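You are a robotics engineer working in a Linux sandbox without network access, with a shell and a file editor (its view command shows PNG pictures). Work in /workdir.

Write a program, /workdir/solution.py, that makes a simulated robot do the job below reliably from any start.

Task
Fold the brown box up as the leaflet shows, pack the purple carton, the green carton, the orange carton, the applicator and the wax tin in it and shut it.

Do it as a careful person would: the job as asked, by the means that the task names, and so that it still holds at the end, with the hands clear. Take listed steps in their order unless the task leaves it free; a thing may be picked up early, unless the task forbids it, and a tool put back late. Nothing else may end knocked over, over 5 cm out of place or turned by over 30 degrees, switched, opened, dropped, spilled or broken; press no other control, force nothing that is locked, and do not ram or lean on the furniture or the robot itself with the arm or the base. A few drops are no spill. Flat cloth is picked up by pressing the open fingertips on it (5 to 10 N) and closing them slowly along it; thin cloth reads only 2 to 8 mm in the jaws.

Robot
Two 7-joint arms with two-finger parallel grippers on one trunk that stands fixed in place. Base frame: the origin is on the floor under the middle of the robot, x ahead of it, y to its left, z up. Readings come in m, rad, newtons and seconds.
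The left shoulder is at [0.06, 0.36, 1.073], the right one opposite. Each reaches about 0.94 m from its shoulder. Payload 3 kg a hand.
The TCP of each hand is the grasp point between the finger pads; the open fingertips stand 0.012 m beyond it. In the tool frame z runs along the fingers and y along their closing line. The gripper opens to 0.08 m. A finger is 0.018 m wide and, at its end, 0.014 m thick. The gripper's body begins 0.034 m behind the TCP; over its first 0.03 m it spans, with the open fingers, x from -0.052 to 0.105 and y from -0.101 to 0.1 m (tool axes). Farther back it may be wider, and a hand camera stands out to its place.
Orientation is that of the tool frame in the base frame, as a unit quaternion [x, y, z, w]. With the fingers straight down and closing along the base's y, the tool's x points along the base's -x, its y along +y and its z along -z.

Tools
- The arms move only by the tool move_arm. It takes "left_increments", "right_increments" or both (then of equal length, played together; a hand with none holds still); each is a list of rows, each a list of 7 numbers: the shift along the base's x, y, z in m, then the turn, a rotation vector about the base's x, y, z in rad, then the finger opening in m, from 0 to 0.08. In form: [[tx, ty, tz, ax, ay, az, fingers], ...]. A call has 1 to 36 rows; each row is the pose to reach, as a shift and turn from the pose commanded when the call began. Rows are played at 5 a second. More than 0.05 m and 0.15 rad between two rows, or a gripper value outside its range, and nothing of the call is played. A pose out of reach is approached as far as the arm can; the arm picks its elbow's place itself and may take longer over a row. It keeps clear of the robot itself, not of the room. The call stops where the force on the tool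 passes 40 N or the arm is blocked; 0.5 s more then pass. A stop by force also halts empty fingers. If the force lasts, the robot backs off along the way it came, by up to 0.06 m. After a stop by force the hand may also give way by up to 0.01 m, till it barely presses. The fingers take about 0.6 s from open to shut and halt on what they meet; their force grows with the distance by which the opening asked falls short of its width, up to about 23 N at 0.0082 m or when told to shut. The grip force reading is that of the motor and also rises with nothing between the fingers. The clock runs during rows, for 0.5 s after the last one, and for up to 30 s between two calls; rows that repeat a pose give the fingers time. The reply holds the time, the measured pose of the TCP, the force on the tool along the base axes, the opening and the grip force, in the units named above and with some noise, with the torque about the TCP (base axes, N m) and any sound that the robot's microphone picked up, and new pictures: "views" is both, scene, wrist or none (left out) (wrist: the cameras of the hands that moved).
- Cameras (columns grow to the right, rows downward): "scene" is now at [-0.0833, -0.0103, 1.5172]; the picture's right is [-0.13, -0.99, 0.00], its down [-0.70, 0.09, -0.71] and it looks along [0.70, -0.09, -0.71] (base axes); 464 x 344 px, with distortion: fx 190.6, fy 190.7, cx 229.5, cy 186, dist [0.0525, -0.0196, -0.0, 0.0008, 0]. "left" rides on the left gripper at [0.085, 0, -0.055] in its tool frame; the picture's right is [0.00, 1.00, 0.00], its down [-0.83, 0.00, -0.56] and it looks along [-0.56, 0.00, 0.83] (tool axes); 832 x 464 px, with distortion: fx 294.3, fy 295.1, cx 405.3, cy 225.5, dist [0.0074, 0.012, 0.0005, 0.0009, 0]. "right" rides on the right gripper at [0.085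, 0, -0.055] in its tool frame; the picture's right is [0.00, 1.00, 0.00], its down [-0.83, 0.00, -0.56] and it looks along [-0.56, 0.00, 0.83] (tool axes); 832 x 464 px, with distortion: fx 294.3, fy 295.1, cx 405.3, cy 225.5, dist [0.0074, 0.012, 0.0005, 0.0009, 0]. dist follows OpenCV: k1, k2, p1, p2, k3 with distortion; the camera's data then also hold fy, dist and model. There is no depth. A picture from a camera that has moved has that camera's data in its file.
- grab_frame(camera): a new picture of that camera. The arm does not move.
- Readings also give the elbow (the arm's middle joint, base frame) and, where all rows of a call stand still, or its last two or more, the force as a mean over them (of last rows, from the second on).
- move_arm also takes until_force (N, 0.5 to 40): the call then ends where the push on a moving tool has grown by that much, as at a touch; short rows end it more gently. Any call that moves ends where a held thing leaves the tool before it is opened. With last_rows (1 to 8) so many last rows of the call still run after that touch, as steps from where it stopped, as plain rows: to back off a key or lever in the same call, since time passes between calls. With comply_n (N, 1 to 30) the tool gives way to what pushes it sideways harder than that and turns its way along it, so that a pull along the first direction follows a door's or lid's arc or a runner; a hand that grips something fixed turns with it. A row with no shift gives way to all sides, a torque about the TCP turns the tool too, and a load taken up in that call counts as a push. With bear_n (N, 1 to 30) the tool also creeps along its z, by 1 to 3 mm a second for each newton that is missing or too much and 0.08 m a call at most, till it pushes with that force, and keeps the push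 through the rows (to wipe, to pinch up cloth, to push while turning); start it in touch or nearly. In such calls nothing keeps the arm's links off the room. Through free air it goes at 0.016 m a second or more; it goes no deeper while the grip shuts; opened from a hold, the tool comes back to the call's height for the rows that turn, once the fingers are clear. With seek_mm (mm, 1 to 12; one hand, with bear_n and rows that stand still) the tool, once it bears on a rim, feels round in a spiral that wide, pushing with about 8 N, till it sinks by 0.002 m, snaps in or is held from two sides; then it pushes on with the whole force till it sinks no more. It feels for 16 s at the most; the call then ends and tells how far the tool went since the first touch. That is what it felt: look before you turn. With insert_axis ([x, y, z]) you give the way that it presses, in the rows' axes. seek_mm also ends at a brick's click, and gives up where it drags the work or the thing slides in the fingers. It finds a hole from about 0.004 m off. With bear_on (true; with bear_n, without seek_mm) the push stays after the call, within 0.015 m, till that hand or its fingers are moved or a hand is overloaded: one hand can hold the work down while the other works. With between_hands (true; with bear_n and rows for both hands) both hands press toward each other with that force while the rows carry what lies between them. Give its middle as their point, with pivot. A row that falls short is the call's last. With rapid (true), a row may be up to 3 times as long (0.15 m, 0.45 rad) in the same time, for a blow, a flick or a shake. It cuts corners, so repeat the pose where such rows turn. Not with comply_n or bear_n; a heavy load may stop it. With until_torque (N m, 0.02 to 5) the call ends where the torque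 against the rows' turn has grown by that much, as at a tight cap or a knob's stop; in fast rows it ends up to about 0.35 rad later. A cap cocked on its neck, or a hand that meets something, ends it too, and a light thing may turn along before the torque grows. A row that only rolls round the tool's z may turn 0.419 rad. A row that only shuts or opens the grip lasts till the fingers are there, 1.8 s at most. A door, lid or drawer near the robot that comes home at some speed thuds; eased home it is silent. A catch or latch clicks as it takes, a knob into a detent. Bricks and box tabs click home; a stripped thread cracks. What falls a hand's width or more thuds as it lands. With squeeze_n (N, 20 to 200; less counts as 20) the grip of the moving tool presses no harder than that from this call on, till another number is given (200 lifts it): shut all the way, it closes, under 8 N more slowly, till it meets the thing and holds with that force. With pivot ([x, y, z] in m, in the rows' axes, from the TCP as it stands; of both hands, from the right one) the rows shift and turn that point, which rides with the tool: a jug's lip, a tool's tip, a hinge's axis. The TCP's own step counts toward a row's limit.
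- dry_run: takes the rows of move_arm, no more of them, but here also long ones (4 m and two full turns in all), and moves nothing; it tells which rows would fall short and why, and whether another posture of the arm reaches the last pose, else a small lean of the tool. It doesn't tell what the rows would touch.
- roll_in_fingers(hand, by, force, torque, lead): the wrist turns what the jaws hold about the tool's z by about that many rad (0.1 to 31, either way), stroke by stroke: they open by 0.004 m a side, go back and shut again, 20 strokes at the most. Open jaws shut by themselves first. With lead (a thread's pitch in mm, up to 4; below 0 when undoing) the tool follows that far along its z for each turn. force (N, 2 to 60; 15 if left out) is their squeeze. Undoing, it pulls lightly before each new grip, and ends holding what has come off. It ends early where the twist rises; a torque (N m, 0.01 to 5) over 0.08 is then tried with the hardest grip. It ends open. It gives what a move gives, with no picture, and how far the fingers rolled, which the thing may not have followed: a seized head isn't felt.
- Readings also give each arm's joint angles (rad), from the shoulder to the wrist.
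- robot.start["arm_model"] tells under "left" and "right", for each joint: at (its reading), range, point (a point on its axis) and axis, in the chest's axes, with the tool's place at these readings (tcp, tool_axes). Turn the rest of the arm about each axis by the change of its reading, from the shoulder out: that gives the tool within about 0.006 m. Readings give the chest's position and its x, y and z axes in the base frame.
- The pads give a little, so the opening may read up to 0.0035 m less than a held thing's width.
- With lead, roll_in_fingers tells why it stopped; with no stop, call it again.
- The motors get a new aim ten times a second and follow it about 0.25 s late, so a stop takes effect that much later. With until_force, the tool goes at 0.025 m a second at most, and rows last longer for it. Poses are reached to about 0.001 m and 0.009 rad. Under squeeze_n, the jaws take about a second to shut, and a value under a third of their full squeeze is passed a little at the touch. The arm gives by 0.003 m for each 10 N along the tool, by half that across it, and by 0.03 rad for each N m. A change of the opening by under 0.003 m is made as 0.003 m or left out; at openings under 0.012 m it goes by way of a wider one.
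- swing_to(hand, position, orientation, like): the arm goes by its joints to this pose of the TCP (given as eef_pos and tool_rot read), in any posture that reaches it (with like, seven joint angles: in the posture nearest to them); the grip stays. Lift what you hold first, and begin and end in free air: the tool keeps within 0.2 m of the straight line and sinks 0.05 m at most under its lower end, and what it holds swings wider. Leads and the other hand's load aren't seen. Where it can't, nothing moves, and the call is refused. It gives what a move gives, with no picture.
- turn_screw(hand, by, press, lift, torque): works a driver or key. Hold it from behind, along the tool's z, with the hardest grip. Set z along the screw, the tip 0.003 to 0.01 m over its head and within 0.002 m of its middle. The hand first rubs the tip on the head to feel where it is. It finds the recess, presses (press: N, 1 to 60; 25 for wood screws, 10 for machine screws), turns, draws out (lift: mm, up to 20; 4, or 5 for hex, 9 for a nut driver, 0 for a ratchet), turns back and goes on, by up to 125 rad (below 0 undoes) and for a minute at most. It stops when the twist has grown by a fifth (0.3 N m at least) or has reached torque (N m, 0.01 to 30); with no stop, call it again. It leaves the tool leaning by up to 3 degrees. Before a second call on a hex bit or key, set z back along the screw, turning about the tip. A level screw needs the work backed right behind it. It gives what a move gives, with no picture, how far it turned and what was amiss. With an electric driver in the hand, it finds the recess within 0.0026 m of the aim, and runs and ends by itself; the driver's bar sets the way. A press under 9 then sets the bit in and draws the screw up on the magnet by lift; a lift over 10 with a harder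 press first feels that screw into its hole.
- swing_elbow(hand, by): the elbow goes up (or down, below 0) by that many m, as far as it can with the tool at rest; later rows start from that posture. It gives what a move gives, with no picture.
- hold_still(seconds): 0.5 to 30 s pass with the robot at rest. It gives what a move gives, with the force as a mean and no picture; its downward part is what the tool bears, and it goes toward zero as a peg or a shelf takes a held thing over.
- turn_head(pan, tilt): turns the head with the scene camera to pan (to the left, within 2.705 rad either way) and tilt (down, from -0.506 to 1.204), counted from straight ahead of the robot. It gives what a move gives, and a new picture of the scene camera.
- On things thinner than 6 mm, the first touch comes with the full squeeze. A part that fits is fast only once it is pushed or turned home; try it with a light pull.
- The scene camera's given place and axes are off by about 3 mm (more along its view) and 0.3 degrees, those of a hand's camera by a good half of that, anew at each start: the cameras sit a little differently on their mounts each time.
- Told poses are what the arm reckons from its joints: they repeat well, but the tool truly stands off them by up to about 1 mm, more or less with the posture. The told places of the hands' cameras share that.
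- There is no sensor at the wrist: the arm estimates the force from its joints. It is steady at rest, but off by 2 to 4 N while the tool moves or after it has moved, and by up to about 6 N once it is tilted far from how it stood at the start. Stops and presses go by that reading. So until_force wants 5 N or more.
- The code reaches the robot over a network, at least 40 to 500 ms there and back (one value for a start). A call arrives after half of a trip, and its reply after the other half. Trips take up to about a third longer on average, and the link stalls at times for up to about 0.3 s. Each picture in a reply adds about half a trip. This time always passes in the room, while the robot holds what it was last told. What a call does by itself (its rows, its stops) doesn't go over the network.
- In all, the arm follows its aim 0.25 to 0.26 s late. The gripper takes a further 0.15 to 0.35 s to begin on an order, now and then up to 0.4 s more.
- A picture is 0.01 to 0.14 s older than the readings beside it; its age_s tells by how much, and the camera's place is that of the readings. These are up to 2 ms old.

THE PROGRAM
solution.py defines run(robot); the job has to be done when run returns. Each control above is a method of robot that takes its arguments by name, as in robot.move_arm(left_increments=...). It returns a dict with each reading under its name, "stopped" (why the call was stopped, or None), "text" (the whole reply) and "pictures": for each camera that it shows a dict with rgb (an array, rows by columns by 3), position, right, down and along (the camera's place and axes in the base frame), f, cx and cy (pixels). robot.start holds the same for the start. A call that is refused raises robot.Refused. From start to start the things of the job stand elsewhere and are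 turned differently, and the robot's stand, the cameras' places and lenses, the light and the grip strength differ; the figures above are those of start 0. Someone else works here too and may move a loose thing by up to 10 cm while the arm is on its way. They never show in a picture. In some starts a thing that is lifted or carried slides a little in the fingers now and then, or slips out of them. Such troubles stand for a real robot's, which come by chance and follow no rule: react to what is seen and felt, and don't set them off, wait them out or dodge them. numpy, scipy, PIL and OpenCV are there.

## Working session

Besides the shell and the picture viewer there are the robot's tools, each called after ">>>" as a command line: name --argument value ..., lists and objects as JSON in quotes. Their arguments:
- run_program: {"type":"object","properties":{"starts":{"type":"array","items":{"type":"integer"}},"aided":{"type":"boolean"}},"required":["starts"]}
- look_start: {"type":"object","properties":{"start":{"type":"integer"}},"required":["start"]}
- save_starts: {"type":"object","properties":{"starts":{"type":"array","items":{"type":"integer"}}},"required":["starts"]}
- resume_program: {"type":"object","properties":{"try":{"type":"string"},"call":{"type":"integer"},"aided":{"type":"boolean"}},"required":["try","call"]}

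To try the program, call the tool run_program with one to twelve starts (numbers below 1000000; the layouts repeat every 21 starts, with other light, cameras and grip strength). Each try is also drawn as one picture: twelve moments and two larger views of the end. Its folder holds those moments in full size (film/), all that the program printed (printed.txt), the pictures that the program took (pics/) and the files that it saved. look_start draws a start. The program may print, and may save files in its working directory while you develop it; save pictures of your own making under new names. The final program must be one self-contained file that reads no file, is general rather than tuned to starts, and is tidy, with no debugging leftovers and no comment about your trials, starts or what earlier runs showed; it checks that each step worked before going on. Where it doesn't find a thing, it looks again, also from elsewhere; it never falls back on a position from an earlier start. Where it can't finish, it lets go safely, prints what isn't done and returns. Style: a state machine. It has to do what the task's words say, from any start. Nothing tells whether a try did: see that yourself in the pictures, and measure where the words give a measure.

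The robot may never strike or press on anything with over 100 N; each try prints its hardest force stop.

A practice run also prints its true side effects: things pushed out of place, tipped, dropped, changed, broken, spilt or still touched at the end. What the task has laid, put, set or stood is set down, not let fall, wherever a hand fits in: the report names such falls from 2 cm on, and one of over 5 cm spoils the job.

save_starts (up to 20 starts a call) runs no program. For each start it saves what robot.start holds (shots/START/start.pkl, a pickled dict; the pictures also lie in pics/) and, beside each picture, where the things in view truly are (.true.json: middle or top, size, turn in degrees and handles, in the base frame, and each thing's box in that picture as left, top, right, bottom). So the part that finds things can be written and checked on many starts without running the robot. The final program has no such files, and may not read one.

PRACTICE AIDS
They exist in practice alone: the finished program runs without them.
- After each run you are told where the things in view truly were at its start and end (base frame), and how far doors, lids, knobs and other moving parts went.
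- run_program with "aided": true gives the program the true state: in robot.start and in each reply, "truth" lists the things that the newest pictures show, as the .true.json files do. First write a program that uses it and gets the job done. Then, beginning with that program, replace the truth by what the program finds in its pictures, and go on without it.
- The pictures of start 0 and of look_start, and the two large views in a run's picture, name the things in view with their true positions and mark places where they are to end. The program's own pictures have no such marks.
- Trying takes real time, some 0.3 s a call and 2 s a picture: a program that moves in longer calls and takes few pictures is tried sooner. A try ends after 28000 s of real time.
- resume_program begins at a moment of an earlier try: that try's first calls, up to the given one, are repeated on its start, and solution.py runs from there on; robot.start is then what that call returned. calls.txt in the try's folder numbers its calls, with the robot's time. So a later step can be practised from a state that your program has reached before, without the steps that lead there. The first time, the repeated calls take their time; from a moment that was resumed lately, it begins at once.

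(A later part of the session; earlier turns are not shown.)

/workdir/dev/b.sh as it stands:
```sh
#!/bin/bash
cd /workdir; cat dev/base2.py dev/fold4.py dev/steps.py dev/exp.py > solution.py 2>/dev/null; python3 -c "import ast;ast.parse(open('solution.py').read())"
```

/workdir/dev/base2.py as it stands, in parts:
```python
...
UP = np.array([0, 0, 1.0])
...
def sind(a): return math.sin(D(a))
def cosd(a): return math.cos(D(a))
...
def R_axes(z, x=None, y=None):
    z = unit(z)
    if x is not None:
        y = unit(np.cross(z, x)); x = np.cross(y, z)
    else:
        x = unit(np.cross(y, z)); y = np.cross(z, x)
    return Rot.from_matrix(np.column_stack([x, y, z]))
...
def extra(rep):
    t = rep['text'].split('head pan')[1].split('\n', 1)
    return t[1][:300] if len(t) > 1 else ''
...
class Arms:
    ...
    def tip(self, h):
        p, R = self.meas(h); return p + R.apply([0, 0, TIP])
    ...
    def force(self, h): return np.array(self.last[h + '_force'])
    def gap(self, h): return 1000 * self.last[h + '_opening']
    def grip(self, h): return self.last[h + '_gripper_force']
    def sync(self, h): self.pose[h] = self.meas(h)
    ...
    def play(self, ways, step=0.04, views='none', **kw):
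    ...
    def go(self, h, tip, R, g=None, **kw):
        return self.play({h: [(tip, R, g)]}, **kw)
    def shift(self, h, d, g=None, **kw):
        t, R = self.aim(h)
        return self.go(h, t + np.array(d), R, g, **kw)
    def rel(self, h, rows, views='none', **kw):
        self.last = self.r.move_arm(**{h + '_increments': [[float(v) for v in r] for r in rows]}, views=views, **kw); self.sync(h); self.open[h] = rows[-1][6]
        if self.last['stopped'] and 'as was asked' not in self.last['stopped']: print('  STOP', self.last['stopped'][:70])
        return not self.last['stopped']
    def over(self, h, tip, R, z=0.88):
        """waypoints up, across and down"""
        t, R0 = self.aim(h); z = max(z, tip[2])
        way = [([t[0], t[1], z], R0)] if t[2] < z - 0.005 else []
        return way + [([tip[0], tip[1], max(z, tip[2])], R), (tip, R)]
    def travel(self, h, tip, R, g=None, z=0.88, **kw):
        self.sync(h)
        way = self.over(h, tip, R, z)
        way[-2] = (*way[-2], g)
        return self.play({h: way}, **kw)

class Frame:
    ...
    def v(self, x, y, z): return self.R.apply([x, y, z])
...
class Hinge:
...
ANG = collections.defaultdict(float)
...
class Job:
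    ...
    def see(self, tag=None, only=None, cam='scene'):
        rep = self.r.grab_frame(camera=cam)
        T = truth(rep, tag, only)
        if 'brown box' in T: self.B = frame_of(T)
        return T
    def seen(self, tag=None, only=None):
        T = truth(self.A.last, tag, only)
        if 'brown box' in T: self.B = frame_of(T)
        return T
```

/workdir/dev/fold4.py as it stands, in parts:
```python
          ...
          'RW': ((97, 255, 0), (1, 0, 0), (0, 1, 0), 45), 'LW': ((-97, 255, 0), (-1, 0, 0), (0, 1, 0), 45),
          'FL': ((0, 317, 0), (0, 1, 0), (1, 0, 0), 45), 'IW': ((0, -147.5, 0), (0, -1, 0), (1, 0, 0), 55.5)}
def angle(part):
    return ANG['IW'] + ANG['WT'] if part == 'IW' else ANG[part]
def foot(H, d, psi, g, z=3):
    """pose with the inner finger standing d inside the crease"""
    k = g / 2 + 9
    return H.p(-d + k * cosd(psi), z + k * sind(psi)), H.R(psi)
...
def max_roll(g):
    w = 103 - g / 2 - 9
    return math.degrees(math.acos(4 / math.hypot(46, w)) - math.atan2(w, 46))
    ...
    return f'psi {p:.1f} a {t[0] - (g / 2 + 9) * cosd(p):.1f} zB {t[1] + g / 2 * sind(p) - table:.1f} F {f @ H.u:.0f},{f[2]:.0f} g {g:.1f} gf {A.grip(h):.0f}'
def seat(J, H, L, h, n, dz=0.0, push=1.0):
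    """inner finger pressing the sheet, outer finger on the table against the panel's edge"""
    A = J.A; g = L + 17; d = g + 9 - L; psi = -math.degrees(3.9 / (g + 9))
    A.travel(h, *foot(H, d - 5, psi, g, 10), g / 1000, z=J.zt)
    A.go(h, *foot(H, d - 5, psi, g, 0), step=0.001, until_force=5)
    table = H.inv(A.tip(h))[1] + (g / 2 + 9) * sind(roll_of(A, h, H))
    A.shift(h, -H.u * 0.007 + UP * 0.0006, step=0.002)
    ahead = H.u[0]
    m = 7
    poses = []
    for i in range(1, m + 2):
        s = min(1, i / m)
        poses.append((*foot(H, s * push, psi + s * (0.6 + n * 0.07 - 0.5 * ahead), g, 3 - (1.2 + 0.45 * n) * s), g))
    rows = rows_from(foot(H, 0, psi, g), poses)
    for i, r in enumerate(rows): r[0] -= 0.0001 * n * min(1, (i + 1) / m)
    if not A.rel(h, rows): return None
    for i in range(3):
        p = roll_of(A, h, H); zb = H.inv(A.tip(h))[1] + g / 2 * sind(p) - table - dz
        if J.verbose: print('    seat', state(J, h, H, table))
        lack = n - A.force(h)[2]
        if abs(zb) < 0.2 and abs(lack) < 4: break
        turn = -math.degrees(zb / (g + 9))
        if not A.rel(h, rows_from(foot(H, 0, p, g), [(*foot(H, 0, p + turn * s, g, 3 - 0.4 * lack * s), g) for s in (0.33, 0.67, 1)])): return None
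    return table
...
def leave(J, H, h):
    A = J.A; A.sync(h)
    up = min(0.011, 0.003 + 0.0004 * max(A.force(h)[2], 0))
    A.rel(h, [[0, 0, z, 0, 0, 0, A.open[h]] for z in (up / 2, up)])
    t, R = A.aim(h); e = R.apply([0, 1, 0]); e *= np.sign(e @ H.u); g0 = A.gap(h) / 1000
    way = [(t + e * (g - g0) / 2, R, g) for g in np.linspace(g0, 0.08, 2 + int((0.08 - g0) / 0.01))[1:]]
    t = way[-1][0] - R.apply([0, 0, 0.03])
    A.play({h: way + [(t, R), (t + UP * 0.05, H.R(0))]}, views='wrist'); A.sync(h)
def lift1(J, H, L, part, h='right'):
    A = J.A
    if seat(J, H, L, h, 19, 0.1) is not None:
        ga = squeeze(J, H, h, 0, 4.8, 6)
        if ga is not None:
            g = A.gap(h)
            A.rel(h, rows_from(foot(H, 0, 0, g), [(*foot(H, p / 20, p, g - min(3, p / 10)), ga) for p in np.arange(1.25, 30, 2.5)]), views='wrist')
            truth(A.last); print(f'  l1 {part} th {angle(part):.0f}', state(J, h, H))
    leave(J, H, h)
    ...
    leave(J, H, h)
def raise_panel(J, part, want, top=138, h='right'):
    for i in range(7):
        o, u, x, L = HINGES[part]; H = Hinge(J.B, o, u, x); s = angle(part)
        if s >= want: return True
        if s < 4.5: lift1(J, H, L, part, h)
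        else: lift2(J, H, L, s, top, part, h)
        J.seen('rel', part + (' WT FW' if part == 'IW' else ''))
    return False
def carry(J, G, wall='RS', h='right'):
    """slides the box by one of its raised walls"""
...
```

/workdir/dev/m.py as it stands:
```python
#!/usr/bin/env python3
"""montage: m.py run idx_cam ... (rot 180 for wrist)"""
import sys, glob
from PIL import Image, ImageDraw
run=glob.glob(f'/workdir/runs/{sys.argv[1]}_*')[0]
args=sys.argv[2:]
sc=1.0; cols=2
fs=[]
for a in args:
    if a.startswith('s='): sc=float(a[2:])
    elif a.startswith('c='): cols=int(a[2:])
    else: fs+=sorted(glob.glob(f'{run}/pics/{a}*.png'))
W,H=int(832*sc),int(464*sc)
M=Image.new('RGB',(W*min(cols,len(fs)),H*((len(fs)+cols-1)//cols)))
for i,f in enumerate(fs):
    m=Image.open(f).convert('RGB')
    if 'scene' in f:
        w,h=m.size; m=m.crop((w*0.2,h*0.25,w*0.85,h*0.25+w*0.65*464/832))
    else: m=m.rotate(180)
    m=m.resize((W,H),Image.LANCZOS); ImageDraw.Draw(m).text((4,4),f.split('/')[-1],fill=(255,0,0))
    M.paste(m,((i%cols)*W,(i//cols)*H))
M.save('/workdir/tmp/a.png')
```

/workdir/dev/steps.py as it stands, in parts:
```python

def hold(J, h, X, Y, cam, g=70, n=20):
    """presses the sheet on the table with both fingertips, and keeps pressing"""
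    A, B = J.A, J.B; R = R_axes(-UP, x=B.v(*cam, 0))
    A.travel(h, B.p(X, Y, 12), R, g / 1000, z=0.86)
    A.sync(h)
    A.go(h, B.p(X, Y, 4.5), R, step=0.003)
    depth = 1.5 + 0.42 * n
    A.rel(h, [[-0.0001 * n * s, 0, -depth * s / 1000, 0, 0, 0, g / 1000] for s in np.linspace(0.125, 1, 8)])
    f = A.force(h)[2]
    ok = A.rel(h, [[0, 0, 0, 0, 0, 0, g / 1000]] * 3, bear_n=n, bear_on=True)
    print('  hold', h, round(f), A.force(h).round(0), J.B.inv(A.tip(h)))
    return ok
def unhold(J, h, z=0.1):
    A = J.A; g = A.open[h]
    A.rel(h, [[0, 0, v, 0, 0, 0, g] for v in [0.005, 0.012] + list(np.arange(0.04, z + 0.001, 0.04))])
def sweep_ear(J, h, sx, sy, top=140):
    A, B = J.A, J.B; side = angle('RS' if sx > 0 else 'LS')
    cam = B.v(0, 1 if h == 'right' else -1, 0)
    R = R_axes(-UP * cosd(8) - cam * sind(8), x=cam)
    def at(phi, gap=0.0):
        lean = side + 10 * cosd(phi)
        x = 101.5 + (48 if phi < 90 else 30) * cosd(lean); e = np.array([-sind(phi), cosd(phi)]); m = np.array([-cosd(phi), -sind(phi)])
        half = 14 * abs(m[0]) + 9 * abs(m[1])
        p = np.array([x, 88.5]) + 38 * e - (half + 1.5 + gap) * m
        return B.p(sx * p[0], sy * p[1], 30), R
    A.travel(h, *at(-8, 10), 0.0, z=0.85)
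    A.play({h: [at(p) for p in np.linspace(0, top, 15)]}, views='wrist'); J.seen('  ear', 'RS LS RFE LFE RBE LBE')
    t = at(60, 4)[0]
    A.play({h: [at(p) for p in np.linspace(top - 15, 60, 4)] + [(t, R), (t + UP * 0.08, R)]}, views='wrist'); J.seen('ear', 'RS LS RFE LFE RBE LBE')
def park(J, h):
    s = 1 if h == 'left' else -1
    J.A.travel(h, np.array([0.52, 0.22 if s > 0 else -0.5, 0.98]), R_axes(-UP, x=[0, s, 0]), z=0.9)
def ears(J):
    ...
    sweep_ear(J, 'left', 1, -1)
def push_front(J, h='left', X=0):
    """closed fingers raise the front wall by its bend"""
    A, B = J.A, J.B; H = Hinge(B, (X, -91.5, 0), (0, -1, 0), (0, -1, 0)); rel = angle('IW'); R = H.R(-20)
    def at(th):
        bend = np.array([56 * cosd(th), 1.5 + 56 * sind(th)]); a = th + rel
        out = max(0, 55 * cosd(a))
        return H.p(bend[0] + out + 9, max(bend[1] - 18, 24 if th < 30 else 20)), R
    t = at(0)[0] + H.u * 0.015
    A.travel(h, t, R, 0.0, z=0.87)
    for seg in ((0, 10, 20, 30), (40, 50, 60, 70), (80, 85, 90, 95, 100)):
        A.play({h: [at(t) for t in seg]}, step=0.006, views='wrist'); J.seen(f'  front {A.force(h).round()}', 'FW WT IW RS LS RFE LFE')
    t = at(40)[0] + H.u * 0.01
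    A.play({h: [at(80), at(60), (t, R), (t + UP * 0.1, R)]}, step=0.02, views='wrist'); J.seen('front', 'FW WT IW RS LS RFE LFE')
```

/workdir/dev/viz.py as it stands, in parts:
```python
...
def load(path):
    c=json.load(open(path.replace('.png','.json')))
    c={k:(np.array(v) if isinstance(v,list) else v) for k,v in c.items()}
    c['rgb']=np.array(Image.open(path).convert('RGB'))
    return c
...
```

```bash
cd /workdir; tail -12 runs/034_start0/calls.txt | tr '\n' ';'
python3 - <<'EOF'
s=open('dev/steps.py').read()
s=s[:s.index('def push_front')]
s=s.replace("def hold(J, h, X, Y, cam, g=70, n=20):","def hold(J, h, X, Y, cam, g=70, n=20, pitch=0):")
s=s.replace("R = R_axes(-UP, x=B.v(*cam, 0))\n    A.travel(h, B.p(X, Y, 12)","c = B.v(*cam, 0); R = R_axes(-UP * cosd(pitch) - c * sind(pitch), x=c); z = 3 + 8 * sind(pitch)\n    A.travel(h, B.p(X, Y, z + 9)")
s=s.replace("A.go(h, B.p(X, Y, 4.5), R, step=0.003)","A.go(h, B.p(X, Y, z + 1.5), R, step=0.003)")
s+='''
FRONT = 'FW WT IW RS LS RFE LFE'
def pull_front(J, h='left', X=0, top=55):
    A, B = J.A, J.B; H = Hinge(B, (X, -91.5, 0), (0, -1, 0), (1, 0, 0)); a0 = angle('IW') + ANG['FW']
    def at(th, a, s=36):
        return H.p(53 * cosd(th) + s * cosd(a), 1.5 + 53 * sind(th) + s * sind(a)), H.R(a - 90)
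    A.sync(h)
    A.play({h: A.over(h, *at(0, a0, 85), 0.88) + [(*at(0, a0, 80), 0.04), at(0, a0)]}, step=0.02)
    A.shift(h, [0, 0, 0], 0.0); print('  gap', A.gap(h))
    for seg in ((0, 20), (20, top)):
        A.play({h: [at(t, a0 + t * 0.5) for t in np.linspace(*seg, 7)[1:]]}, views='wrist'); J.seen(f'  pull {A.force(h).round()}', FRONT)
    A.play({h: [at(t, a0 + t * 0.6) for t in np.linspace(top, 25, 4)[1:]]})
    A.play({h: [(*at(25, a0 + 15), 0.04), at(25, a0 + 15), at(25, a0 + 15), at(25, a0 + 15, 85)]}, views='wrist'); J.seen('pull', FRONT)
def roll_front(J, h='left', X=0):
    A, B = J.A, J.B; H = Hinge(B, (X, -91.5, 0), (0, -1, 0), (1, 0, 0)); th0 = ANG['FW']; a0 = angle('IW') + th0
    def pose(u, z, psi, g):
        """inner finger's inner tip corner at u, z"""
        return H.p(u + g / 2 * cosd(psi), z + g / 2 * sind(psi)), H.R(psi), g / 1000
    def push(th, a, psi, g, r=38):
        p = np.array([53 * cosd(th) + r * cosd(a) + 1.5 * sind(a), 1.5 + 53 * sind(th) + r * sind(a) - 1.5 * cosd(a)])
        if a < 180 + psi: p += 14 * np.array([cosd(psi), sind(psi)])
        return pose(*p, psi, g)
    t, R, g = push(th0, a0, -20, 50); t = t + H.u * 0.008
    A.travel(h, t, R, g, z=0.89)
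    segs = [[push(th0 + (88 - th0) * s, a0 + (165 - a0) * s, -20 - 22 * min(1, 1.5 * s), 50) for s in np.linspace(0, 1, 14)],
            [pose(-35, 60, -40, 48), pose(-35, 52, -33, 44), pose(-34, 45, -24, 40), pose(-31, 37, -12, 34)],
            [pose(-26, 30, -4, 28), pose(-20, 26, 0, 22)], [pose(-15, 24, 0, 17), pose(-12, 24, 0, 13)], [pose(-9, 24, 0, 9), pose(-7, 24, 0, 0)]]
    for i, seg in enumerate(segs):
        if i == 1: unhold(J, 'right'); park(J, 'right')
        A.play({h: seg}, step=0.004, views='wrist'); J.seen(f'  roll {A.force(h).round()} g {A.gap(h):.1f} gf {A.grip(h):.0f} {extra(A.last)[:80]}', FRONT)
    A.shift(h, [0, 0, 0], 0.04); A.shift(h, UP * 0.12, views='wrist'); J.seen('roll', FRONT)
'''
open('dev/steps.py','w').write(s)
EOF
cat > dev/exp.py <<'EOF'

def run(robot):
    J = Job(robot); A = J.A; J.zt = 0.85; J.verbose = False
    J.see('start')
    hold(J, 'right', 0, 25, (0, 1), 80, 22, 15)
    pull_front(J)
    roll_front(J)
EOF
dev/b.sh
```

```text
155 403.9 s move_arm;156 405.4 s move_arm;157 408.7 s move_arm;158 413.0 s move_arm;159 414.4 s move_arm;160 416.7 s move_arm;161 418.1 s move_arm;162 421.4 s move_arm;163 423.8 s move_arm;164 426.1 s move_arm;165 428.2 s move_arm;166 431.0 s move_arm;
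```

>>> resume_program --try "034_start0" --call 157 --aided true

```text
start 0: the program ran to its end; ended at 461 s after 21 calls; force stops 1, the hardest at 43 N; side effects: none; picture: runs/035_start0/film.png
truly, at the start (base frame, m): brown box middle [0.702, -0.223, 0.741], turned 176.0 degrees; purple carton middle [0.873, 0.088, 0.757], turned 68.0 degrees; brown box inside top [0.702, -0.224, 0.743], turned 176.0 degrees; green carton middle [0.813, 0.113, 0.753], turned 68.0 degrees; orange carton middle [0.753, 0.137, 0.754], turned 68.0 degrees; applicator middle [0.699, 0.16, 0.755], turned 68.0 degrees; wax tin middle [0.639, 0.184, 0.754], turned 68.0 degrees; brown box right side middle [0.574, -0.214, 0.741], turned to 0.0 degrees (shut 90.0, open 0.0); brown box right front ear middle [0.583, -0.096, 0.741], turned to -0.0 degrees (shut 90.0, open 0.0); brown box right back ear middle [0.566, -0.331, 0.741], turned to 0.0 degrees (shut 90.0, open 0.0); brown box front wall middle [0.711, -0.105, 0.741], turned to -0.0 degrees (shut 90.0, open 0.0); brown box back wall middle [0.694, -0.341, 0.741], turned to -0.0 degrees (shut 90.0, open 0.0); blue goods tray middle [0.757, 0.136, 0.744], turned 68.0 degrees; brown box wall top middle [0.713, -0.075, 0.741], turned to -0.0 degrees (shut 90.0, open 0.0); brown box right lid wing middle [0.568, -0.448, 0.741], turned to 0.0 degrees (shut 90.0, open 0.0); brown box inner wall middle [0.715, -0.046, 0.741], turned to -0.0 degrees (shut 90.0, open 0.0)
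truly, at the end (base frame, m): brown box middle [0.61, -0.337, 0.742], turned 178.0 degrees; purple carton middle [0.873, 0.088, 0.757], turned 68.0 degrees; brown box inside top [0.61, -0.338, 0.743], turned 178.0 degrees; green carton middle [0.813, 0.113, 0.753], turned 68.0 degrees; orange carton middle [0.753, 0.137, 0.754], turned 68.0 degrees; applicator middle [0.699, 0.16, 0.755], turned 68.0 degrees; wax tin middle [0.639, 0.184, 0.754], turned 68.0 degrees; brown box inner wall middle [0.615, -0.197, 0.793], turned to 1.0 degrees (shut 90.0, open 0.0); brown box wall top middle [0.615, -0.196, 0.764], turned to 69.9 degrees (shut 90.0, open 0.0); brown box front wall middle [0.614, -0.22, 0.751], turned to 21.1 degrees (shut 90.0, open 0.0); brown box left front ear middle [0.7, -0.242, 0.777], turned to 71.9 degrees (shut 90.0, open 0.0); brown box right front ear middle [0.528, -0.238, 0.777], turned to 74.7 degrees (shut 90.0, open 0.0); brown box left side middle [0.722, -0.34, 0.766], turned to 66.8 degrees (shut 90.0, open 0.0); brown box right side middle [0.498, -0.333, 0.766], turned to 66.8 degrees (shut 90.0, open 0.0); brown box right back ear middle [0.521, -0.43, 0.777], turned to 73.8 degrees (shut 90.0, open 0.0); brown box right lid wing middle [0.485, -0.567, 0.742], turned to 0.1 degrees (shut 90.0, open 0.0)
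truly, parts that move: brown box right side turns from 90 (shut) to 0 (open) degrees: 0 at the start, 0 to 66.8 on the way, 66.8 at the end; brown box right front ear turns from 90 (shut) to 0 (open) degrees: -0 at the start, -0 to 83 on the way, 74.7 at the end; brown box right back ear turns from 90 (shut) to 0 (open) degrees: 0 at the start, 0 to 74.5 on the way, 73.8 at the end; brown box front wall turns from 90 (shut) to 0 (open) degrees: -0 at the start, -0.1 to 51.9 on the way, 21.1 at the end; brown box back wall turns from 90 (shut) to 0 (open) degrees: -0 at the start, -0.5 to 0.1 on the way, 0 at the end; brown box wall top turns from 90 (shut) to 0 (open) degrees: -0 at the start, -0.1 to 133.3 on the way, 69.9 at the end; brown box right lid wing turns from 90 (shut) to 0 (open) degrees: 0 at the start, 0 to 0.2 on the way, 0.1 at the end; brown box inner wall turns from 90 (shut) to 0 (open) degrees: -0 at the start, -2.2 to 14.2 on the way, 1 at the end
start LBE=74 LFE=72 LS=66 RBE=74 RFE=75 RS=66 WT=69 ([0.612, -0.277, 0.742], 178.0, 0)
  hold right 23 [-0. -0. 21.] [-0.5 25.4  5.2]
  gap 2.7
  pull [ 1.  1. -4.] FW=18 IW=-0 LFE=72 LS=66 RFE=75 WT=63 ([0.612, -0.277, 0.741], 178.0, 0)
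  pull [ 1.  3. -2.] FW=52 IW=-2 LFE=72 LS=66 RFE=75 WT=49 ([0.612, -0.277, 0.741], 178.0, 0)
pull FW=23 IW=-1 LFE=72 LS=66 RS=66 WT=62 ([0.612, -0.277, 0.741], 178.0, 0)
  STOP stopped in row 35 (left hand): the force on the tool passed its limit 
  roll [ 0.  2. -1.] g 49.7 gf 0 stops so far: 2, the hardest at 43 N
stopped in row 35 (left hand): the force on FW=35 IW=2 LFE=73 LS=67 RFE=76 RS=67 WT=84 ([0.613, -0.295, 0.741], 178.0, 0)
  roll [1. 1. 1.] g 34.0 gf 0 stops so far: 2, the hardest at 43 N FW=21 IW=2 LFE=72 LS=67 RFE=75 RS=67 WT=71 ([0.611, -0.328, 0.742], 178.0, 0)
  roll [1. 1. 2.] g 21.6 gf 0 stops so far: 2, the hardest at 43 N FW=14 IW=2 LFE=72 LS=67 RFE=75 RS=67 WT=80 ([0.611, -0.33, 0.742], 178.0, 0)
  roll [0. 0. 2.] g 12.7 gf 0 stops so far: 2, the hardest at 43 N FW=12 IW=2 LFE=72 LS=67 RFE=75 RS=67 WT=80 ([0.611, -0.33, 0.742], 178.0, 0)
  roll [1. 1. 2.] g 2.7 gf 23 stops so far: 2, the hardest at 43 N FW=12 IW=1 LFE=72 LS=67 RFE=75 RS=67 WT=77 ([0.61, -0.336, 0.742], 178.0, 0)
roll FW=21 IW=1 LFE=72 LS=67 RFE=75 RS=67 WT=70 ([0.61, -0.337, 0.742], 178.0, 0)
```

```bash
cd /workdir; ls runs/035_start0/pics | grep png | tr '\n' ' '; sed -n 158,180p runs/035_start0/calls.txt | tr '\n' ';'; python3 dev/m.py 035 '1[6-9]*left' s=0.6 c=2
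```

```text
197_right.png 198_scene.png 205_left.png 206_left.png 209_left.png 211_left.png 214_left.png 215_left.png 216_left.png 218_left.png 220_left.png 158 409.1 s grab_frame;159 413.8 s move_arm;160 415.2 s move_arm;161 417.6 s move_arm;162 418.9 s move_arm;163 424.7 s move_arm;164 426.3 s move_arm;165 428.2 s move_arm;166 430.4 s move_arm;167 432.1 s move_arm;168 434.4 s move_arm;169 436.9 s move_arm;170 444.6 s move_arm;171 446.3 s move_arm;172 449.4 s move_arm;173 453.0 s move_arm;174 454.7 s move_arm;175 456.6 s move_arm;176 457.9 s move_arm;177 459.4 s move_arm;178 460.9 s move_arm;Traceback (most recent call last):
    fh = fp.fileno()
         ^^^^^^^^^
AttributeError: '_idat' object has no attribute 'fileno'

During handling of the above exception, another exception occurred:

Traceback (most recent call last):
  File "/workdir/dev/m.py", line 22, in <module>
    M.save('/workdir/tmp/a.png')
    ~~~~~~^^^^^^^^^^^^^^^^^^^^^^
ValueError: cannot write empty image
```

```bash
cd /workdir; python3 dev/m.py 035 '206_left' '209_left' '211_left' '214_left' s=0.7 c=2; python3 - <<'EOF'
import json
for n in ('209','211'):
    c=json.load(open(f'/workdir/runs/035_start0/pics/{n}_left.json')); print(c['position'],c['along'])
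EOF
```

```text
[0.5328, -0.1231, 0.915] [0.5591, -0.0808, -0.8252]
[0.5346, -0.1446, 0.8613] [0.5456, -0.5518, -0.6308]
```

View /workdir/tmp/a.png

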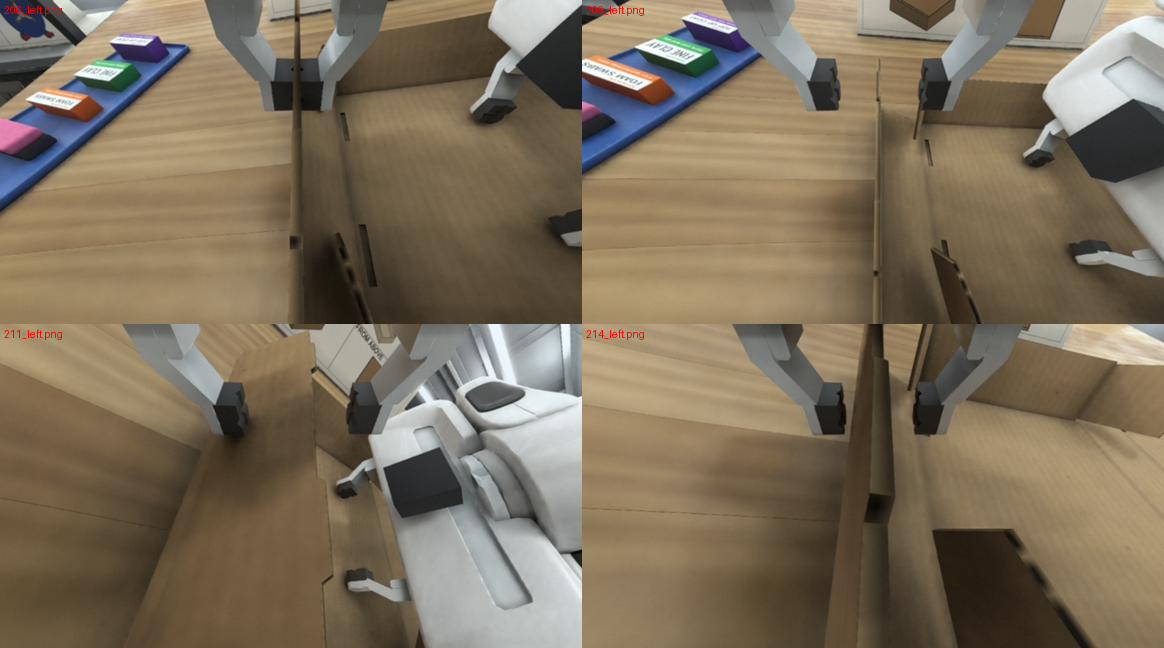

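```bash
cd /workdir; python3 - <<'EOF'
s=open('dev/steps.py').read()
s=s.replace("def pull_front(J, h='left', X=0, top=55):","def pull_front(J, h='left', X=0, top=78):")
old=s[s.index("    for seg in ((0, 20), (20, top)):"):s.index("def roll_front")]
new='''    a1 = 90
    A.play({h: [at(t, a0 + (a1 - a0) * min(1, t / 50)) for t in np.linspace(0, top, 20)[1:]]}, views='wrist'); J.seen(f'  pull {A.force(h).round()}', FRONT)
    A.play({h: [at(t, a1 - (top - t) * 0.4) for t in np.linspace(top, 42, 5)[1:]]})
    a = a1 - (top - 42) * 0.4
    A.play({h: [(*at(42, a), 0.04), at(42, a), at(42, a), at(42, a, 85)]}, views='wrist'); J.seen('pull', FRONT)
'''
s=s.replace(old,new)
old=s[s.index("    def push(th, a, psi, g, r=38):"):s.index("    for i, seg in enumerate(segs):")]
new='''    def push(th, a, psi, g, r=30):
        p = np.array([53 * cosd(th) + r * cosd(a) + 1.5 * sind(a), 1.5 + 53 * sind(th) + r * sind(a) - 1.5 * cosd(a)])
        p += 14 * np.array([cosd(psi), sind(psi)]) * np.clip((190 + psi - a) / 20, 0, 1)
        return pose(*p, psi, g)
    t, R, g = push(th0, a0, -22, 50); t = t + H.u * 0.012
    A.travel(h, t, R, g, z=0.89)
    segs = [[push(th0 + (85 - th0) * s, a0 + (125 - a0) * s, -22 - 20 * s, 50) for s in np.linspace(0, 1, 8)],
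            [push(86, 140, -42, 52), push(88, 155, -42, 46), pose(-30, 60, -40, 42)],
            [pose(-30, 52, -33, 38), pose(-29, 45, -24, 34), pose(-26, 37, -12, 29)],
            [pose(-23, 30, -4, 25), pose(-19, 26, 0, 21)], [pose(-15, 24, 0, 17), pose(-12, 24, 0, 13)], [pose(-9, 24, 0, 9), pose(-7, 24, 0, 0)]]
'''
s=s.replace(old,new).replace("if i == 1: unhold","if i == 2: unhold")
s=s.replace("        A.play({h: seg}, step=0.004, views='wrist'); J.seen(f'  roll {A.force(h).round()} g {A.gap(h):.1f} gf {A.grip(h):.0f} {extra(A.last)[:80]}', FRONT)\n",
"        ok = A.play({h: seg}, step=0.005, views='wrist'); J.seen(f'  roll {A.force(h).round()} g {A.gap(h):.1f} gf {A.grip(h):.0f} {A.last.get(\"sound\", \"\")}', FRONT)\n        if not ok: return\n    print(list(A.last), extra(A.last))\n")
open('dev/steps.py','w').write(s)
EOF
dev/b.sh
```

```text
(no output)
```

>>> resume_program --try "034_start0" --call 157 --aided true

```text
start 0: the program ran to its end; ended at 454 s after 17 calls; force stops 1, the hardest at 44 N; side effects: care box inner is still touched; picture: runs/036_start0/film.png
truly, at the start (base frame, m): brown box middle [0.702, -0.223, 0.741], turned 176.0 degrees; purple carton middle [0.873, 0.088, 0.757], turned 68.0 degrees; brown box inside top [0.702, -0.224, 0.743], turned 176.0 degrees; green carton middle [0.813, 0.113, 0.753], turned 68.0 degrees; orange carton middle [0.753, 0.137, 0.754], turned 68.0 degrees; applicator middle [0.699, 0.16, 0.755], turned 68.0 degrees; wax tin middle [0.639, 0.184, 0.754], turned 68.0 degrees; brown box right side middle [0.574, -0.214, 0.741], turned to 0.0 degrees (shut 90.0, open 0.0); brown box right front ear middle [0.583, -0.096, 0.741], turned to -0.0 degrees (shut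 90.0, open 0.0); brown box right back ear middle [0.566, -0.331, 0.741], turned to 0.0 degrees (shut 90.0, open 0.0); brown box front wall middle [0.711, -0.105, 0.741], turned to -0.0 degrees (shut 90.0, open 0.0); brown box back wall middle [0.694, -0.341, 0.741], turned to -0.0 degrees (shut 90.0, open 0.0); blue goods tray middle [0.757, 0.136, 0.744], turned 68.0 degrees; brown box wall top middle [0.713, -0.075, 0.741], turned to -0.0 degrees (shut 90.0, open 0.0); brown box right lid wing middle [0.568, -0.448, 0.741], turned to 0.0 degrees (shut 90.0, open 0.0); brown box inner wall middle [0.715, -0.046, 0.741], turned to -0.0 degrees (shut 90.0, open 0.0)
truly, at the end (base frame, m): brown box middle [0.614, -0.283, 0.741], turned 178.0 degrees; purple carton middle [0.873, 0.088, 0.757], turned 68.0 degrees; brown box inside top [0.614, -0.285, 0.743], turned 178.0 degrees; green carton middle [0.813, 0.113, 0.753], turned 68.0 degrees; orange carton middle [0.753, 0.137, 0.754], turned 68.0 degrees; wax tin middle [0.639, 0.184, 0.754], turned 68.0 degrees; brown box wall top middle [0.617, -0.195, 0.795], turned to 78.6 degrees (shut 90.0, open 0.0); brown box inner wall middle [0.616, -0.224, 0.799], turned to 3.0 degrees (shut 90.0, open 0.0); brown box front wall middle [0.618, -0.192, 0.768], turned to 90.4 degrees (shut 90.0, open 0.0); brown box left front ear middle [0.701, -0.218, 0.772], turned to 131.1 degrees (shut 90.0, open 0.0); brown box right front ear middle [0.532, -0.211, 0.772], turned to 131.2 degrees (shut 90.0, open 0.0); brown box left side middle [0.72, -0.287, 0.768], turned to 79.4 degrees (shut 90.0, open 0.0); brown box right side middle [0.507, -0.279, 0.768], turned to 79.4 degrees (shut 90.0, open 0.0); brown box left back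 ear middle [0.688, -0.383, 0.773], turned to 73.4 degrees (shut 90.0, open 0.0); brown box right back ear middle [0.531, -0.376, 0.773], turned to 73.9 degrees (shut 90.0, open 0.0); brown box back wall middle [0.609, -0.401, 0.741], turned to 0.0 degrees (shut 90.0, open 0.0)
truly, parts that move: brown box right side turns from 90 (shut) to 0 (open) degrees: 0 at the start, 0 to 82.1 on the way, 79.4 at the end; brown box right front ear turns from 90 (shut) to 0 (open) degrees: -0 at the start, -0 to 141.5 on the way, 131.2 at the end; brown box right back ear turns from 90 (shut) to 0 (open) degrees: 0 at the start, 0 to 74 on the way, 73.9 at the end; brown box front wall turns from 90 (shut) to 0 (open) degrees: -0 at the start, -0 to 94.9 on the way, 90.4 at the end; brown box back wall turns from 90 (shut) to 0 (open) degrees: -0 at the start, -0 to 0.1 on the way, 0 at the end; brown box wall top turns from 90 (shut) to 0 (open) degrees: -0 at the start, -0 to 80 on the way, 78.6 at the end; brown box right lid wing turns from 90 (shut) to 0 (open) degrees: 0 at the start, 0 to 0 on the way, 0 at the end; brown box inner wall turns from 90 (shut) to 0 (open) degrees: -0 at the start, -5.7 to 3 on the way, 3 at the end
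start LBE=74 LFE=72 LS=66 RBE=74 RFE=75 RS=66 WT=69 ([0.612, -0.277, 0.742], 178.0, 0)
  hold right 22 [ 0. -1. 22.] [ 0.1 24.8  5.2]
  gap 2.7
  pull [-1.  4. -3.] FW=74 IW=-6 LFE=82 RFE=82 RS=66 WT=23 ([0.613, -0.277, 0.741], 178.0, 0)
pull FW=35 IW=-1 LS=66 RFE=75 RS=66 WT=48 ([0.613, -0.277, 0.741], 178.0, 0)
  roll [ 0.  2. -1.] g 49.7 gf 0  FW=60 IW=2 LFE=83 RFE=83 RS=67 WT=80 ([0.613, -0.277, 0.741], 178.0, 0)
  roll [0. 5. 6.] g 43.7 gf 4  FW=87 IW=2 LFE=123 RFE=123 RS=72 WT=75 ([0.613, -0.277, 0.741], 178.0, 0)
  roll [-6. -2. 28.] g 31.9 gf 7  FW=95 IW=3 LFE=142 LS=82 RFE=142 RS=82 WT=78 ([0.613, -0.279, 0.741], 178.0, 0)
  STOP stopped in row 3 (left hand): the force on the tool passed its limit a
  roll [ 2. -0.  5.] g 21.9 gf 0  FW=90 IW=3 LFE=131 LS=79 RFE=131 RS=79 WT=78 ([0.614, -0.281, 0.741], 178.0, 0)
```

```bash
cd /workdir
python3 - <<'EOF'
s=open('dev/fold4.py').read()
s=s.replace("def seat(J, H, L, h, n, dz=0.0, push=1.0):","def seat(J, H, L, h, n, dz=0.0, push=1.0, d=26):")
s=s.replace("g = L + 17; d = g + 9 - L;","g = L + d - 9;")
s=s.replace("""    A = J.A
    if seat(J, H, L, h, 19, 0.1) is not None:""","""    A = J.A; d = 2.5 if part == 'IW' else 26
    if seat(J, H, L, h, 19, 0.1, d=d) is not None:""")
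s=s.replace("foot(H, p / 20, p, g - min(3, p / 10))","foot(H, p / 20 * d / 26, p, g - min(3, p / 10) * d / 26)")
s=s.replace("'IW': ((0, -147.5, 0), (0, -1, 0), (1, 0, 0), 55.5)","'IW': ((0, -150.5, 0), (0, -1, 0), (1, 0, 0), 52.5)")
open('dev/fold4.py','w').write(s)
s=open('dev/steps.py').read()
s=s.replace("H.p(53 * cosd(th) + s * cosd(a), 1.5 + 53 * sind(th)","H.p(59 * cosd(th) + s * cosd(a), 1.5 + 59 * sind(th)").replace("s=36):","s=33):")
old=s[s.index("        p = np.array([53 * cosd(th) + r"):s.index("        p += 14")]
s=s.replace(old,old.replace('53','59'))
old=s[s.index("            [push(86, 140"):s.index("    for i, seg in enumerate(segs):")]
new='''            [push(86, 140, -42, 56), push(88, 155, -42, 48), pose(-30, 66, -40, 42)],
            [pose(-30, 57, -33, 38), pose(-29, 49, -24, 34), pose(-26, 40, -12, 29)],
            [pose(-23, 33, -4, 25), pose(-19, 28, 0, 21)], [pose(-15, 25, 0, 17), pose(-12, 24, 0, 13)], [pose(-9, 24, 0, 9), pose(-7, 24, 0, 0)]]
'''
s=s.replace(old,new)
open('dev/steps.py','w').write(s)
EOF
cat > dev/exp.py <<'EOF'

def run(robot):
    J = Job(robot); A = J.A; J.zt = 0.85; J.verbose = False
    J.see('start')
    unhold(J, 'right'); park(J, 'left')
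    J.see()
    raise_panel(J, 'IW', 55)
    hold(J, 'right', 0, 25, (0, 1), 80, 22, 15)
    pull_front(J)
    roll_front(J)
EOF
dev/b.sh
```

```text
(no output)
```

>>> resume_program --try "032_start0" --call 116 --aided true

```text
start 0: the program ran to its end; ended at 495 s after 81 calls; force stops 4, the hardest at 51 N; side effects: none; picture: runs/037_start0/film.png
truly, at the start (base frame, m): brown box middle [0.702, -0.223, 0.741], turned 176.0 degrees; purple carton middle [0.873, 0.088, 0.757], turned 68.0 degrees; brown box inside top [0.702, -0.224, 0.743], turned 176.0 degrees; green carton middle [0.813, 0.113, 0.753], turned 68.0 degrees; orange carton middle [0.753, 0.137, 0.754], turned 68.0 degrees; applicator middle [0.699, 0.16, 0.755], turned 68.0 degrees; wax tin middle [0.639, 0.184, 0.754], turned 68.0 degrees; brown box right side middle [0.574, -0.214, 0.741], turned to 0.0 degrees (shut 90.0, open 0.0); brown box right front ear middle [0.583, -0.096, 0.741], turned to -0.0 degrees (shut 90.0, open 0.0); brown box right back ear middle [0.566, -0.331, 0.741], turned to 0.0 degrees (shut 90.0, open 0.0); brown box front wall middle [0.711, -0.105, 0.741], turned to -0.0 degrees (shut 90.0, open 0.0); brown box back wall middle [0.694, -0.341, 0.741], turned to -0.0 degrees (shut 90.0, open 0.0); blue goods tray middle [0.757, 0.136, 0.744], turned 68.0 degrees; brown box wall top middle [0.713, -0.075, 0.741], turned to -0.0 degrees (shut 90.0, open 0.0); brown box right lid wing middle [0.568, -0.448, 0.741], turned to 0.0 degrees (shut 90.0, open 0.0); brown box inner wall middle [0.715, -0.046, 0.741], turned to -0.0 degrees (shut 90.0, open 0.0)
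truly, at the end (base frame, m): brown box middle [0.615, -0.269, 0.741], turned 177.0 degrees; purple carton middle [0.873, 0.088, 0.757], turned 68.0 degrees; brown box inside top [0.615, -0.271, 0.743], turned 177.0 degrees; green carton middle [0.813, 0.113, 0.753], turned 68.0 degrees; orange carton middle [0.753, 0.137, 0.754], turned 68.0 degrees; applicator middle [0.699, 0.16, 0.755], turned 68.0 degrees; wax tin middle [0.639, 0.184, 0.754], turned 68.0 degrees; brown box inner wall middle [0.624, -0.092, 0.743], turned to 2.1 degrees (shut 90.0, open 0.0); brown box wall top middle [0.622, -0.121, 0.742], turned to 0.7 degrees (shut 90.0, open 0.0); brown box back wall middle [0.61, -0.388, 0.741], turned to 0.0 degrees (shut 90.0, open 0.0); brown box right back ear middle [0.525, -0.362, 0.777], turned to 73.9 degrees (shut 90.0, open 0.0); brown box front wall middle [0.621, -0.151, 0.742], turned to 0.0 degrees (shut 90.0, open 0.0); brown box left side middle [0.728, -0.275, 0.766], turned to 66.1 degrees (shut 90.0, open 0.0); brown box right side middle [0.503, -0.264, 0.766], turned to 66.4 degrees (shut 90.0, open 0.0); brown box right front ear middle [0.534, -0.169, 0.777], turned to 74.5 degrees (shut 90.0, open 0.0); brown box left front ear middle [0.707, -0.176, 0.777], turned to 71.7 degrees (shut 90.0, open 0.0)
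truly, parts that move: brown box right side turns from 90 (shut) to 0 (open) degrees: 0 at the start, 0 to 66.4 on the way, 66.4 at the end; brown box right front ear turns from 90 (shut) to 0 (open) degrees: -0 at the start, -0 to 75.1 on the way, 74.5 at the end; brown box right back ear turns from 90 (shut) to 0 (open) degrees: 0 at the start, 0 to 74.5 on the way, 73.9 at the end; brown box front wall turns from 90 (shut) to 0 (open) degrees: -0 at the start, -0.4 to 0.4 on the way, 0 at the end; brown box back wall turns from 90 (shut) to 0 (open) degrees: -0 at the start, -0.5 to 0.1 on the way, 0 at the end; brown box wall top turns from 90 (shut) to 0 (open) degrees: -0 at the start, -0.6 to 14.2 on the way, 0.7 at the end; brown box right lid wing turns from 90 (shut) to 0 (open) degrees: 0 at the start, 0 to 0.2 on the way, 0.2 at the end; brown box inner wall turns from 90 (shut) to 0 (open) degrees: -0 at the start, -0.4 to 16.2 on the way, 2.1 at the end
start LBE=74 RBE=74 RFE=75 RS=66 ([0.618, -0.227, 0.742], 177.0, 0)
  l1 IW th 29 psi 25.8 a -4.2 zB 27.1 F 4,22 g 44.6 gf 8
rel FW=-0 IW=-0 WT=1 ([0.618, -0.232, 0.742], 177.0, 0)
  l1 IW th 28 psi 25.7 a -4.8 zB 26.6 F 5,23 g 44.0 gf 7
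rel FW=-0 IW=-0 WT=0 ([0.619, -0.242, 0.742], 177.0, 0)
  l1 IW th 0 psi 24.7 a -0.2 zB 21.2 F 2,19 g 32.9 gf 0
rel FW=-0 IW=0 WT=0 ([0.619, -0.25, 0.742], 177.0, 0)
  l1 IW th 29 psi 25.8 a -4.3 zB 26.9 F 2,21 g 44.0 gf 8
rel FW=-0 IW=1 WT=1 ([0.619, -0.255, 0.742], 177.0, 0)
  l1 IW th 28 psi 25.6 a -2.0 zB 26.0 F 6,22 g 43.5 gf 5
  STOP stopped in row 2 (right hand): the held thing left the tool; the comma
rel FW=-0 IW=2 WT=1 ([0.617, -0.26, 0.742], 177.0, 0)
  l1 IW th 30 psi 25.8 a -4.4 zB 27.3 F 2,21 g 44.6 gf 8
rel FW=-0 IW=2 WT=0 ([0.616, -0.264, 0.742], 177.0, 0)
  l1 IW th 28 psi 25.7 a -2.9 zB 26.3 F 4,20 g 43.7 gf 6
  STOP stopped in row 2 (right hand): the held thing left the tool; the comma
rel FW=-0 IW=2 WT=1 ([0.615, -0.27, 0.742], 177.0, 0)
  hold right 23 [ 1. -1. 20.] [ 0.9 25.   5.2]
  STOP stopped in row 29 (left hand): the force on the tool passed its limit 
  gap 0.0
  STOP stopped in row 2 (left hand): the force on the tool passed its limit a
  pull [-2.  3.  2.] FW=0 IW=2 LS=66 RFE=75 RS=66 WT=1 ([0.615, -0.27, 0.741], 177.0, 0)
pull FW=0 IW=2 LFE=72 LS=66 RS=66 WT=1 ([0.615, -0.27, 0.741], 177.0, 0)
  STOP stopped in row 8 (left hand): the force on the tool passed its limit a
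  STOP stopped in row 6 (left hand): the force on the tool passed its limit a
  roll [-1.  0.  3.] g 50.0 gf 0  FW=0 IW=2 LS=66 RFE=74 RS=66 WT=1 ([0.615, -0.269, 0.741], 177.0, 0)
```

```bash
cd /workdir
python3 - <<'EOF'
s=open('dev/fold4.py').read()
s=s.replace("d = 2.5 if part == 'IW' else 26","d = 1.8 if part == 'IW' else 9")
s=s.replace("for p in np.arange(1.25, 30, 2.5)]","for p in np.linspace(1.25, max_roll(g) + 3.5, 14)]")
s=s.replace("""    A.rel(h, [[0, 0, z, 0, 0, 0, A.open[h]] for z in (up / 2, up)])
""","""    z = A.tip(h)[2] + 0.003
    for i in range(3):
        if A.rel(h, [[0, 0, v, 0, 0, 0, A.open[h]] for v in (up / 2, up)]) or A.tip(h)[2] > z: break
""")
s=s.replace("""    A.play({h: way + [(t, R), (t + UP * 0.05, H.R(0))]}, views='wrist'); A.sync(h)""","""    if not A.play({h: way + [(t, R), (t + UP * 0.05, H.R(0))]}, views='wrist'):
        A.play({h: [(*way[-1][:2], 0.08), (t, R), (t + UP * 0.05, H.R(0))]}, views='wrist')
    A.sync(h)""")
s=s.replace("def raise_panel(J, part, want, top=138","def raise_panel(J, part, want, top=145")
s=s.replace("        if s < 4.5: lift1","        if s < 4.5 or part == 'IW' and ANG['IW'] < 3.5 and s < 6: lift1")
s=s.replace("""' WT FW' if part == 'IW' else ''))
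    return False""","""' WT FW' if part == 'IW' else ''))
    raise RuntimeError('panel not raised')""")
open('dev/fold4.py','w').write(s)
s=open('dev/steps.py').read()
s=s.replace("def sweep_ear(J, h, sx, sy, top=140):","def sweep_ear(J, h, sx, sy, top=116):")
s=s.replace("views='wrist'); J.seen('  ear', 'RS LS RFE LFE RBE LBE')","views='none'); print('  ear', A.force('left').round(), A.force('right').round())")
s=s.replace("t = at(60, 4)[0]","t = at(50, 4)[0]").replace("np.linspace(top - 15, 60, 4)","np.linspace(top - 15, 50, 4)")
open('dev/steps.py','w').write(s)
EOF
cat > dev/exp.py <<'EOF'

def run(robot):
    J = Job(robot); A = J.A; J.zt = 0.83; J.verbose = False
    raise_panel(J, 'RS', 66)
    carry(J, Frame([0.67, -0.22], math.pi))
    raise_panel(J, 'LS', 66)
    carry(J, Frame([0.63, -0.22], math.pi))
    ears(J); J.zt = 0.85
    unhold(J, 'right'); park(J, 'left')
    J.see()
    raise_panel(J, 'IW', 55, 138)
    hold(J, 'right', 0, 25, (0, 1), 80, 22, 15)
    pull_front(J)
    roll_front(J)
EOF
dev/b.sh
```

```text
(no output)
```

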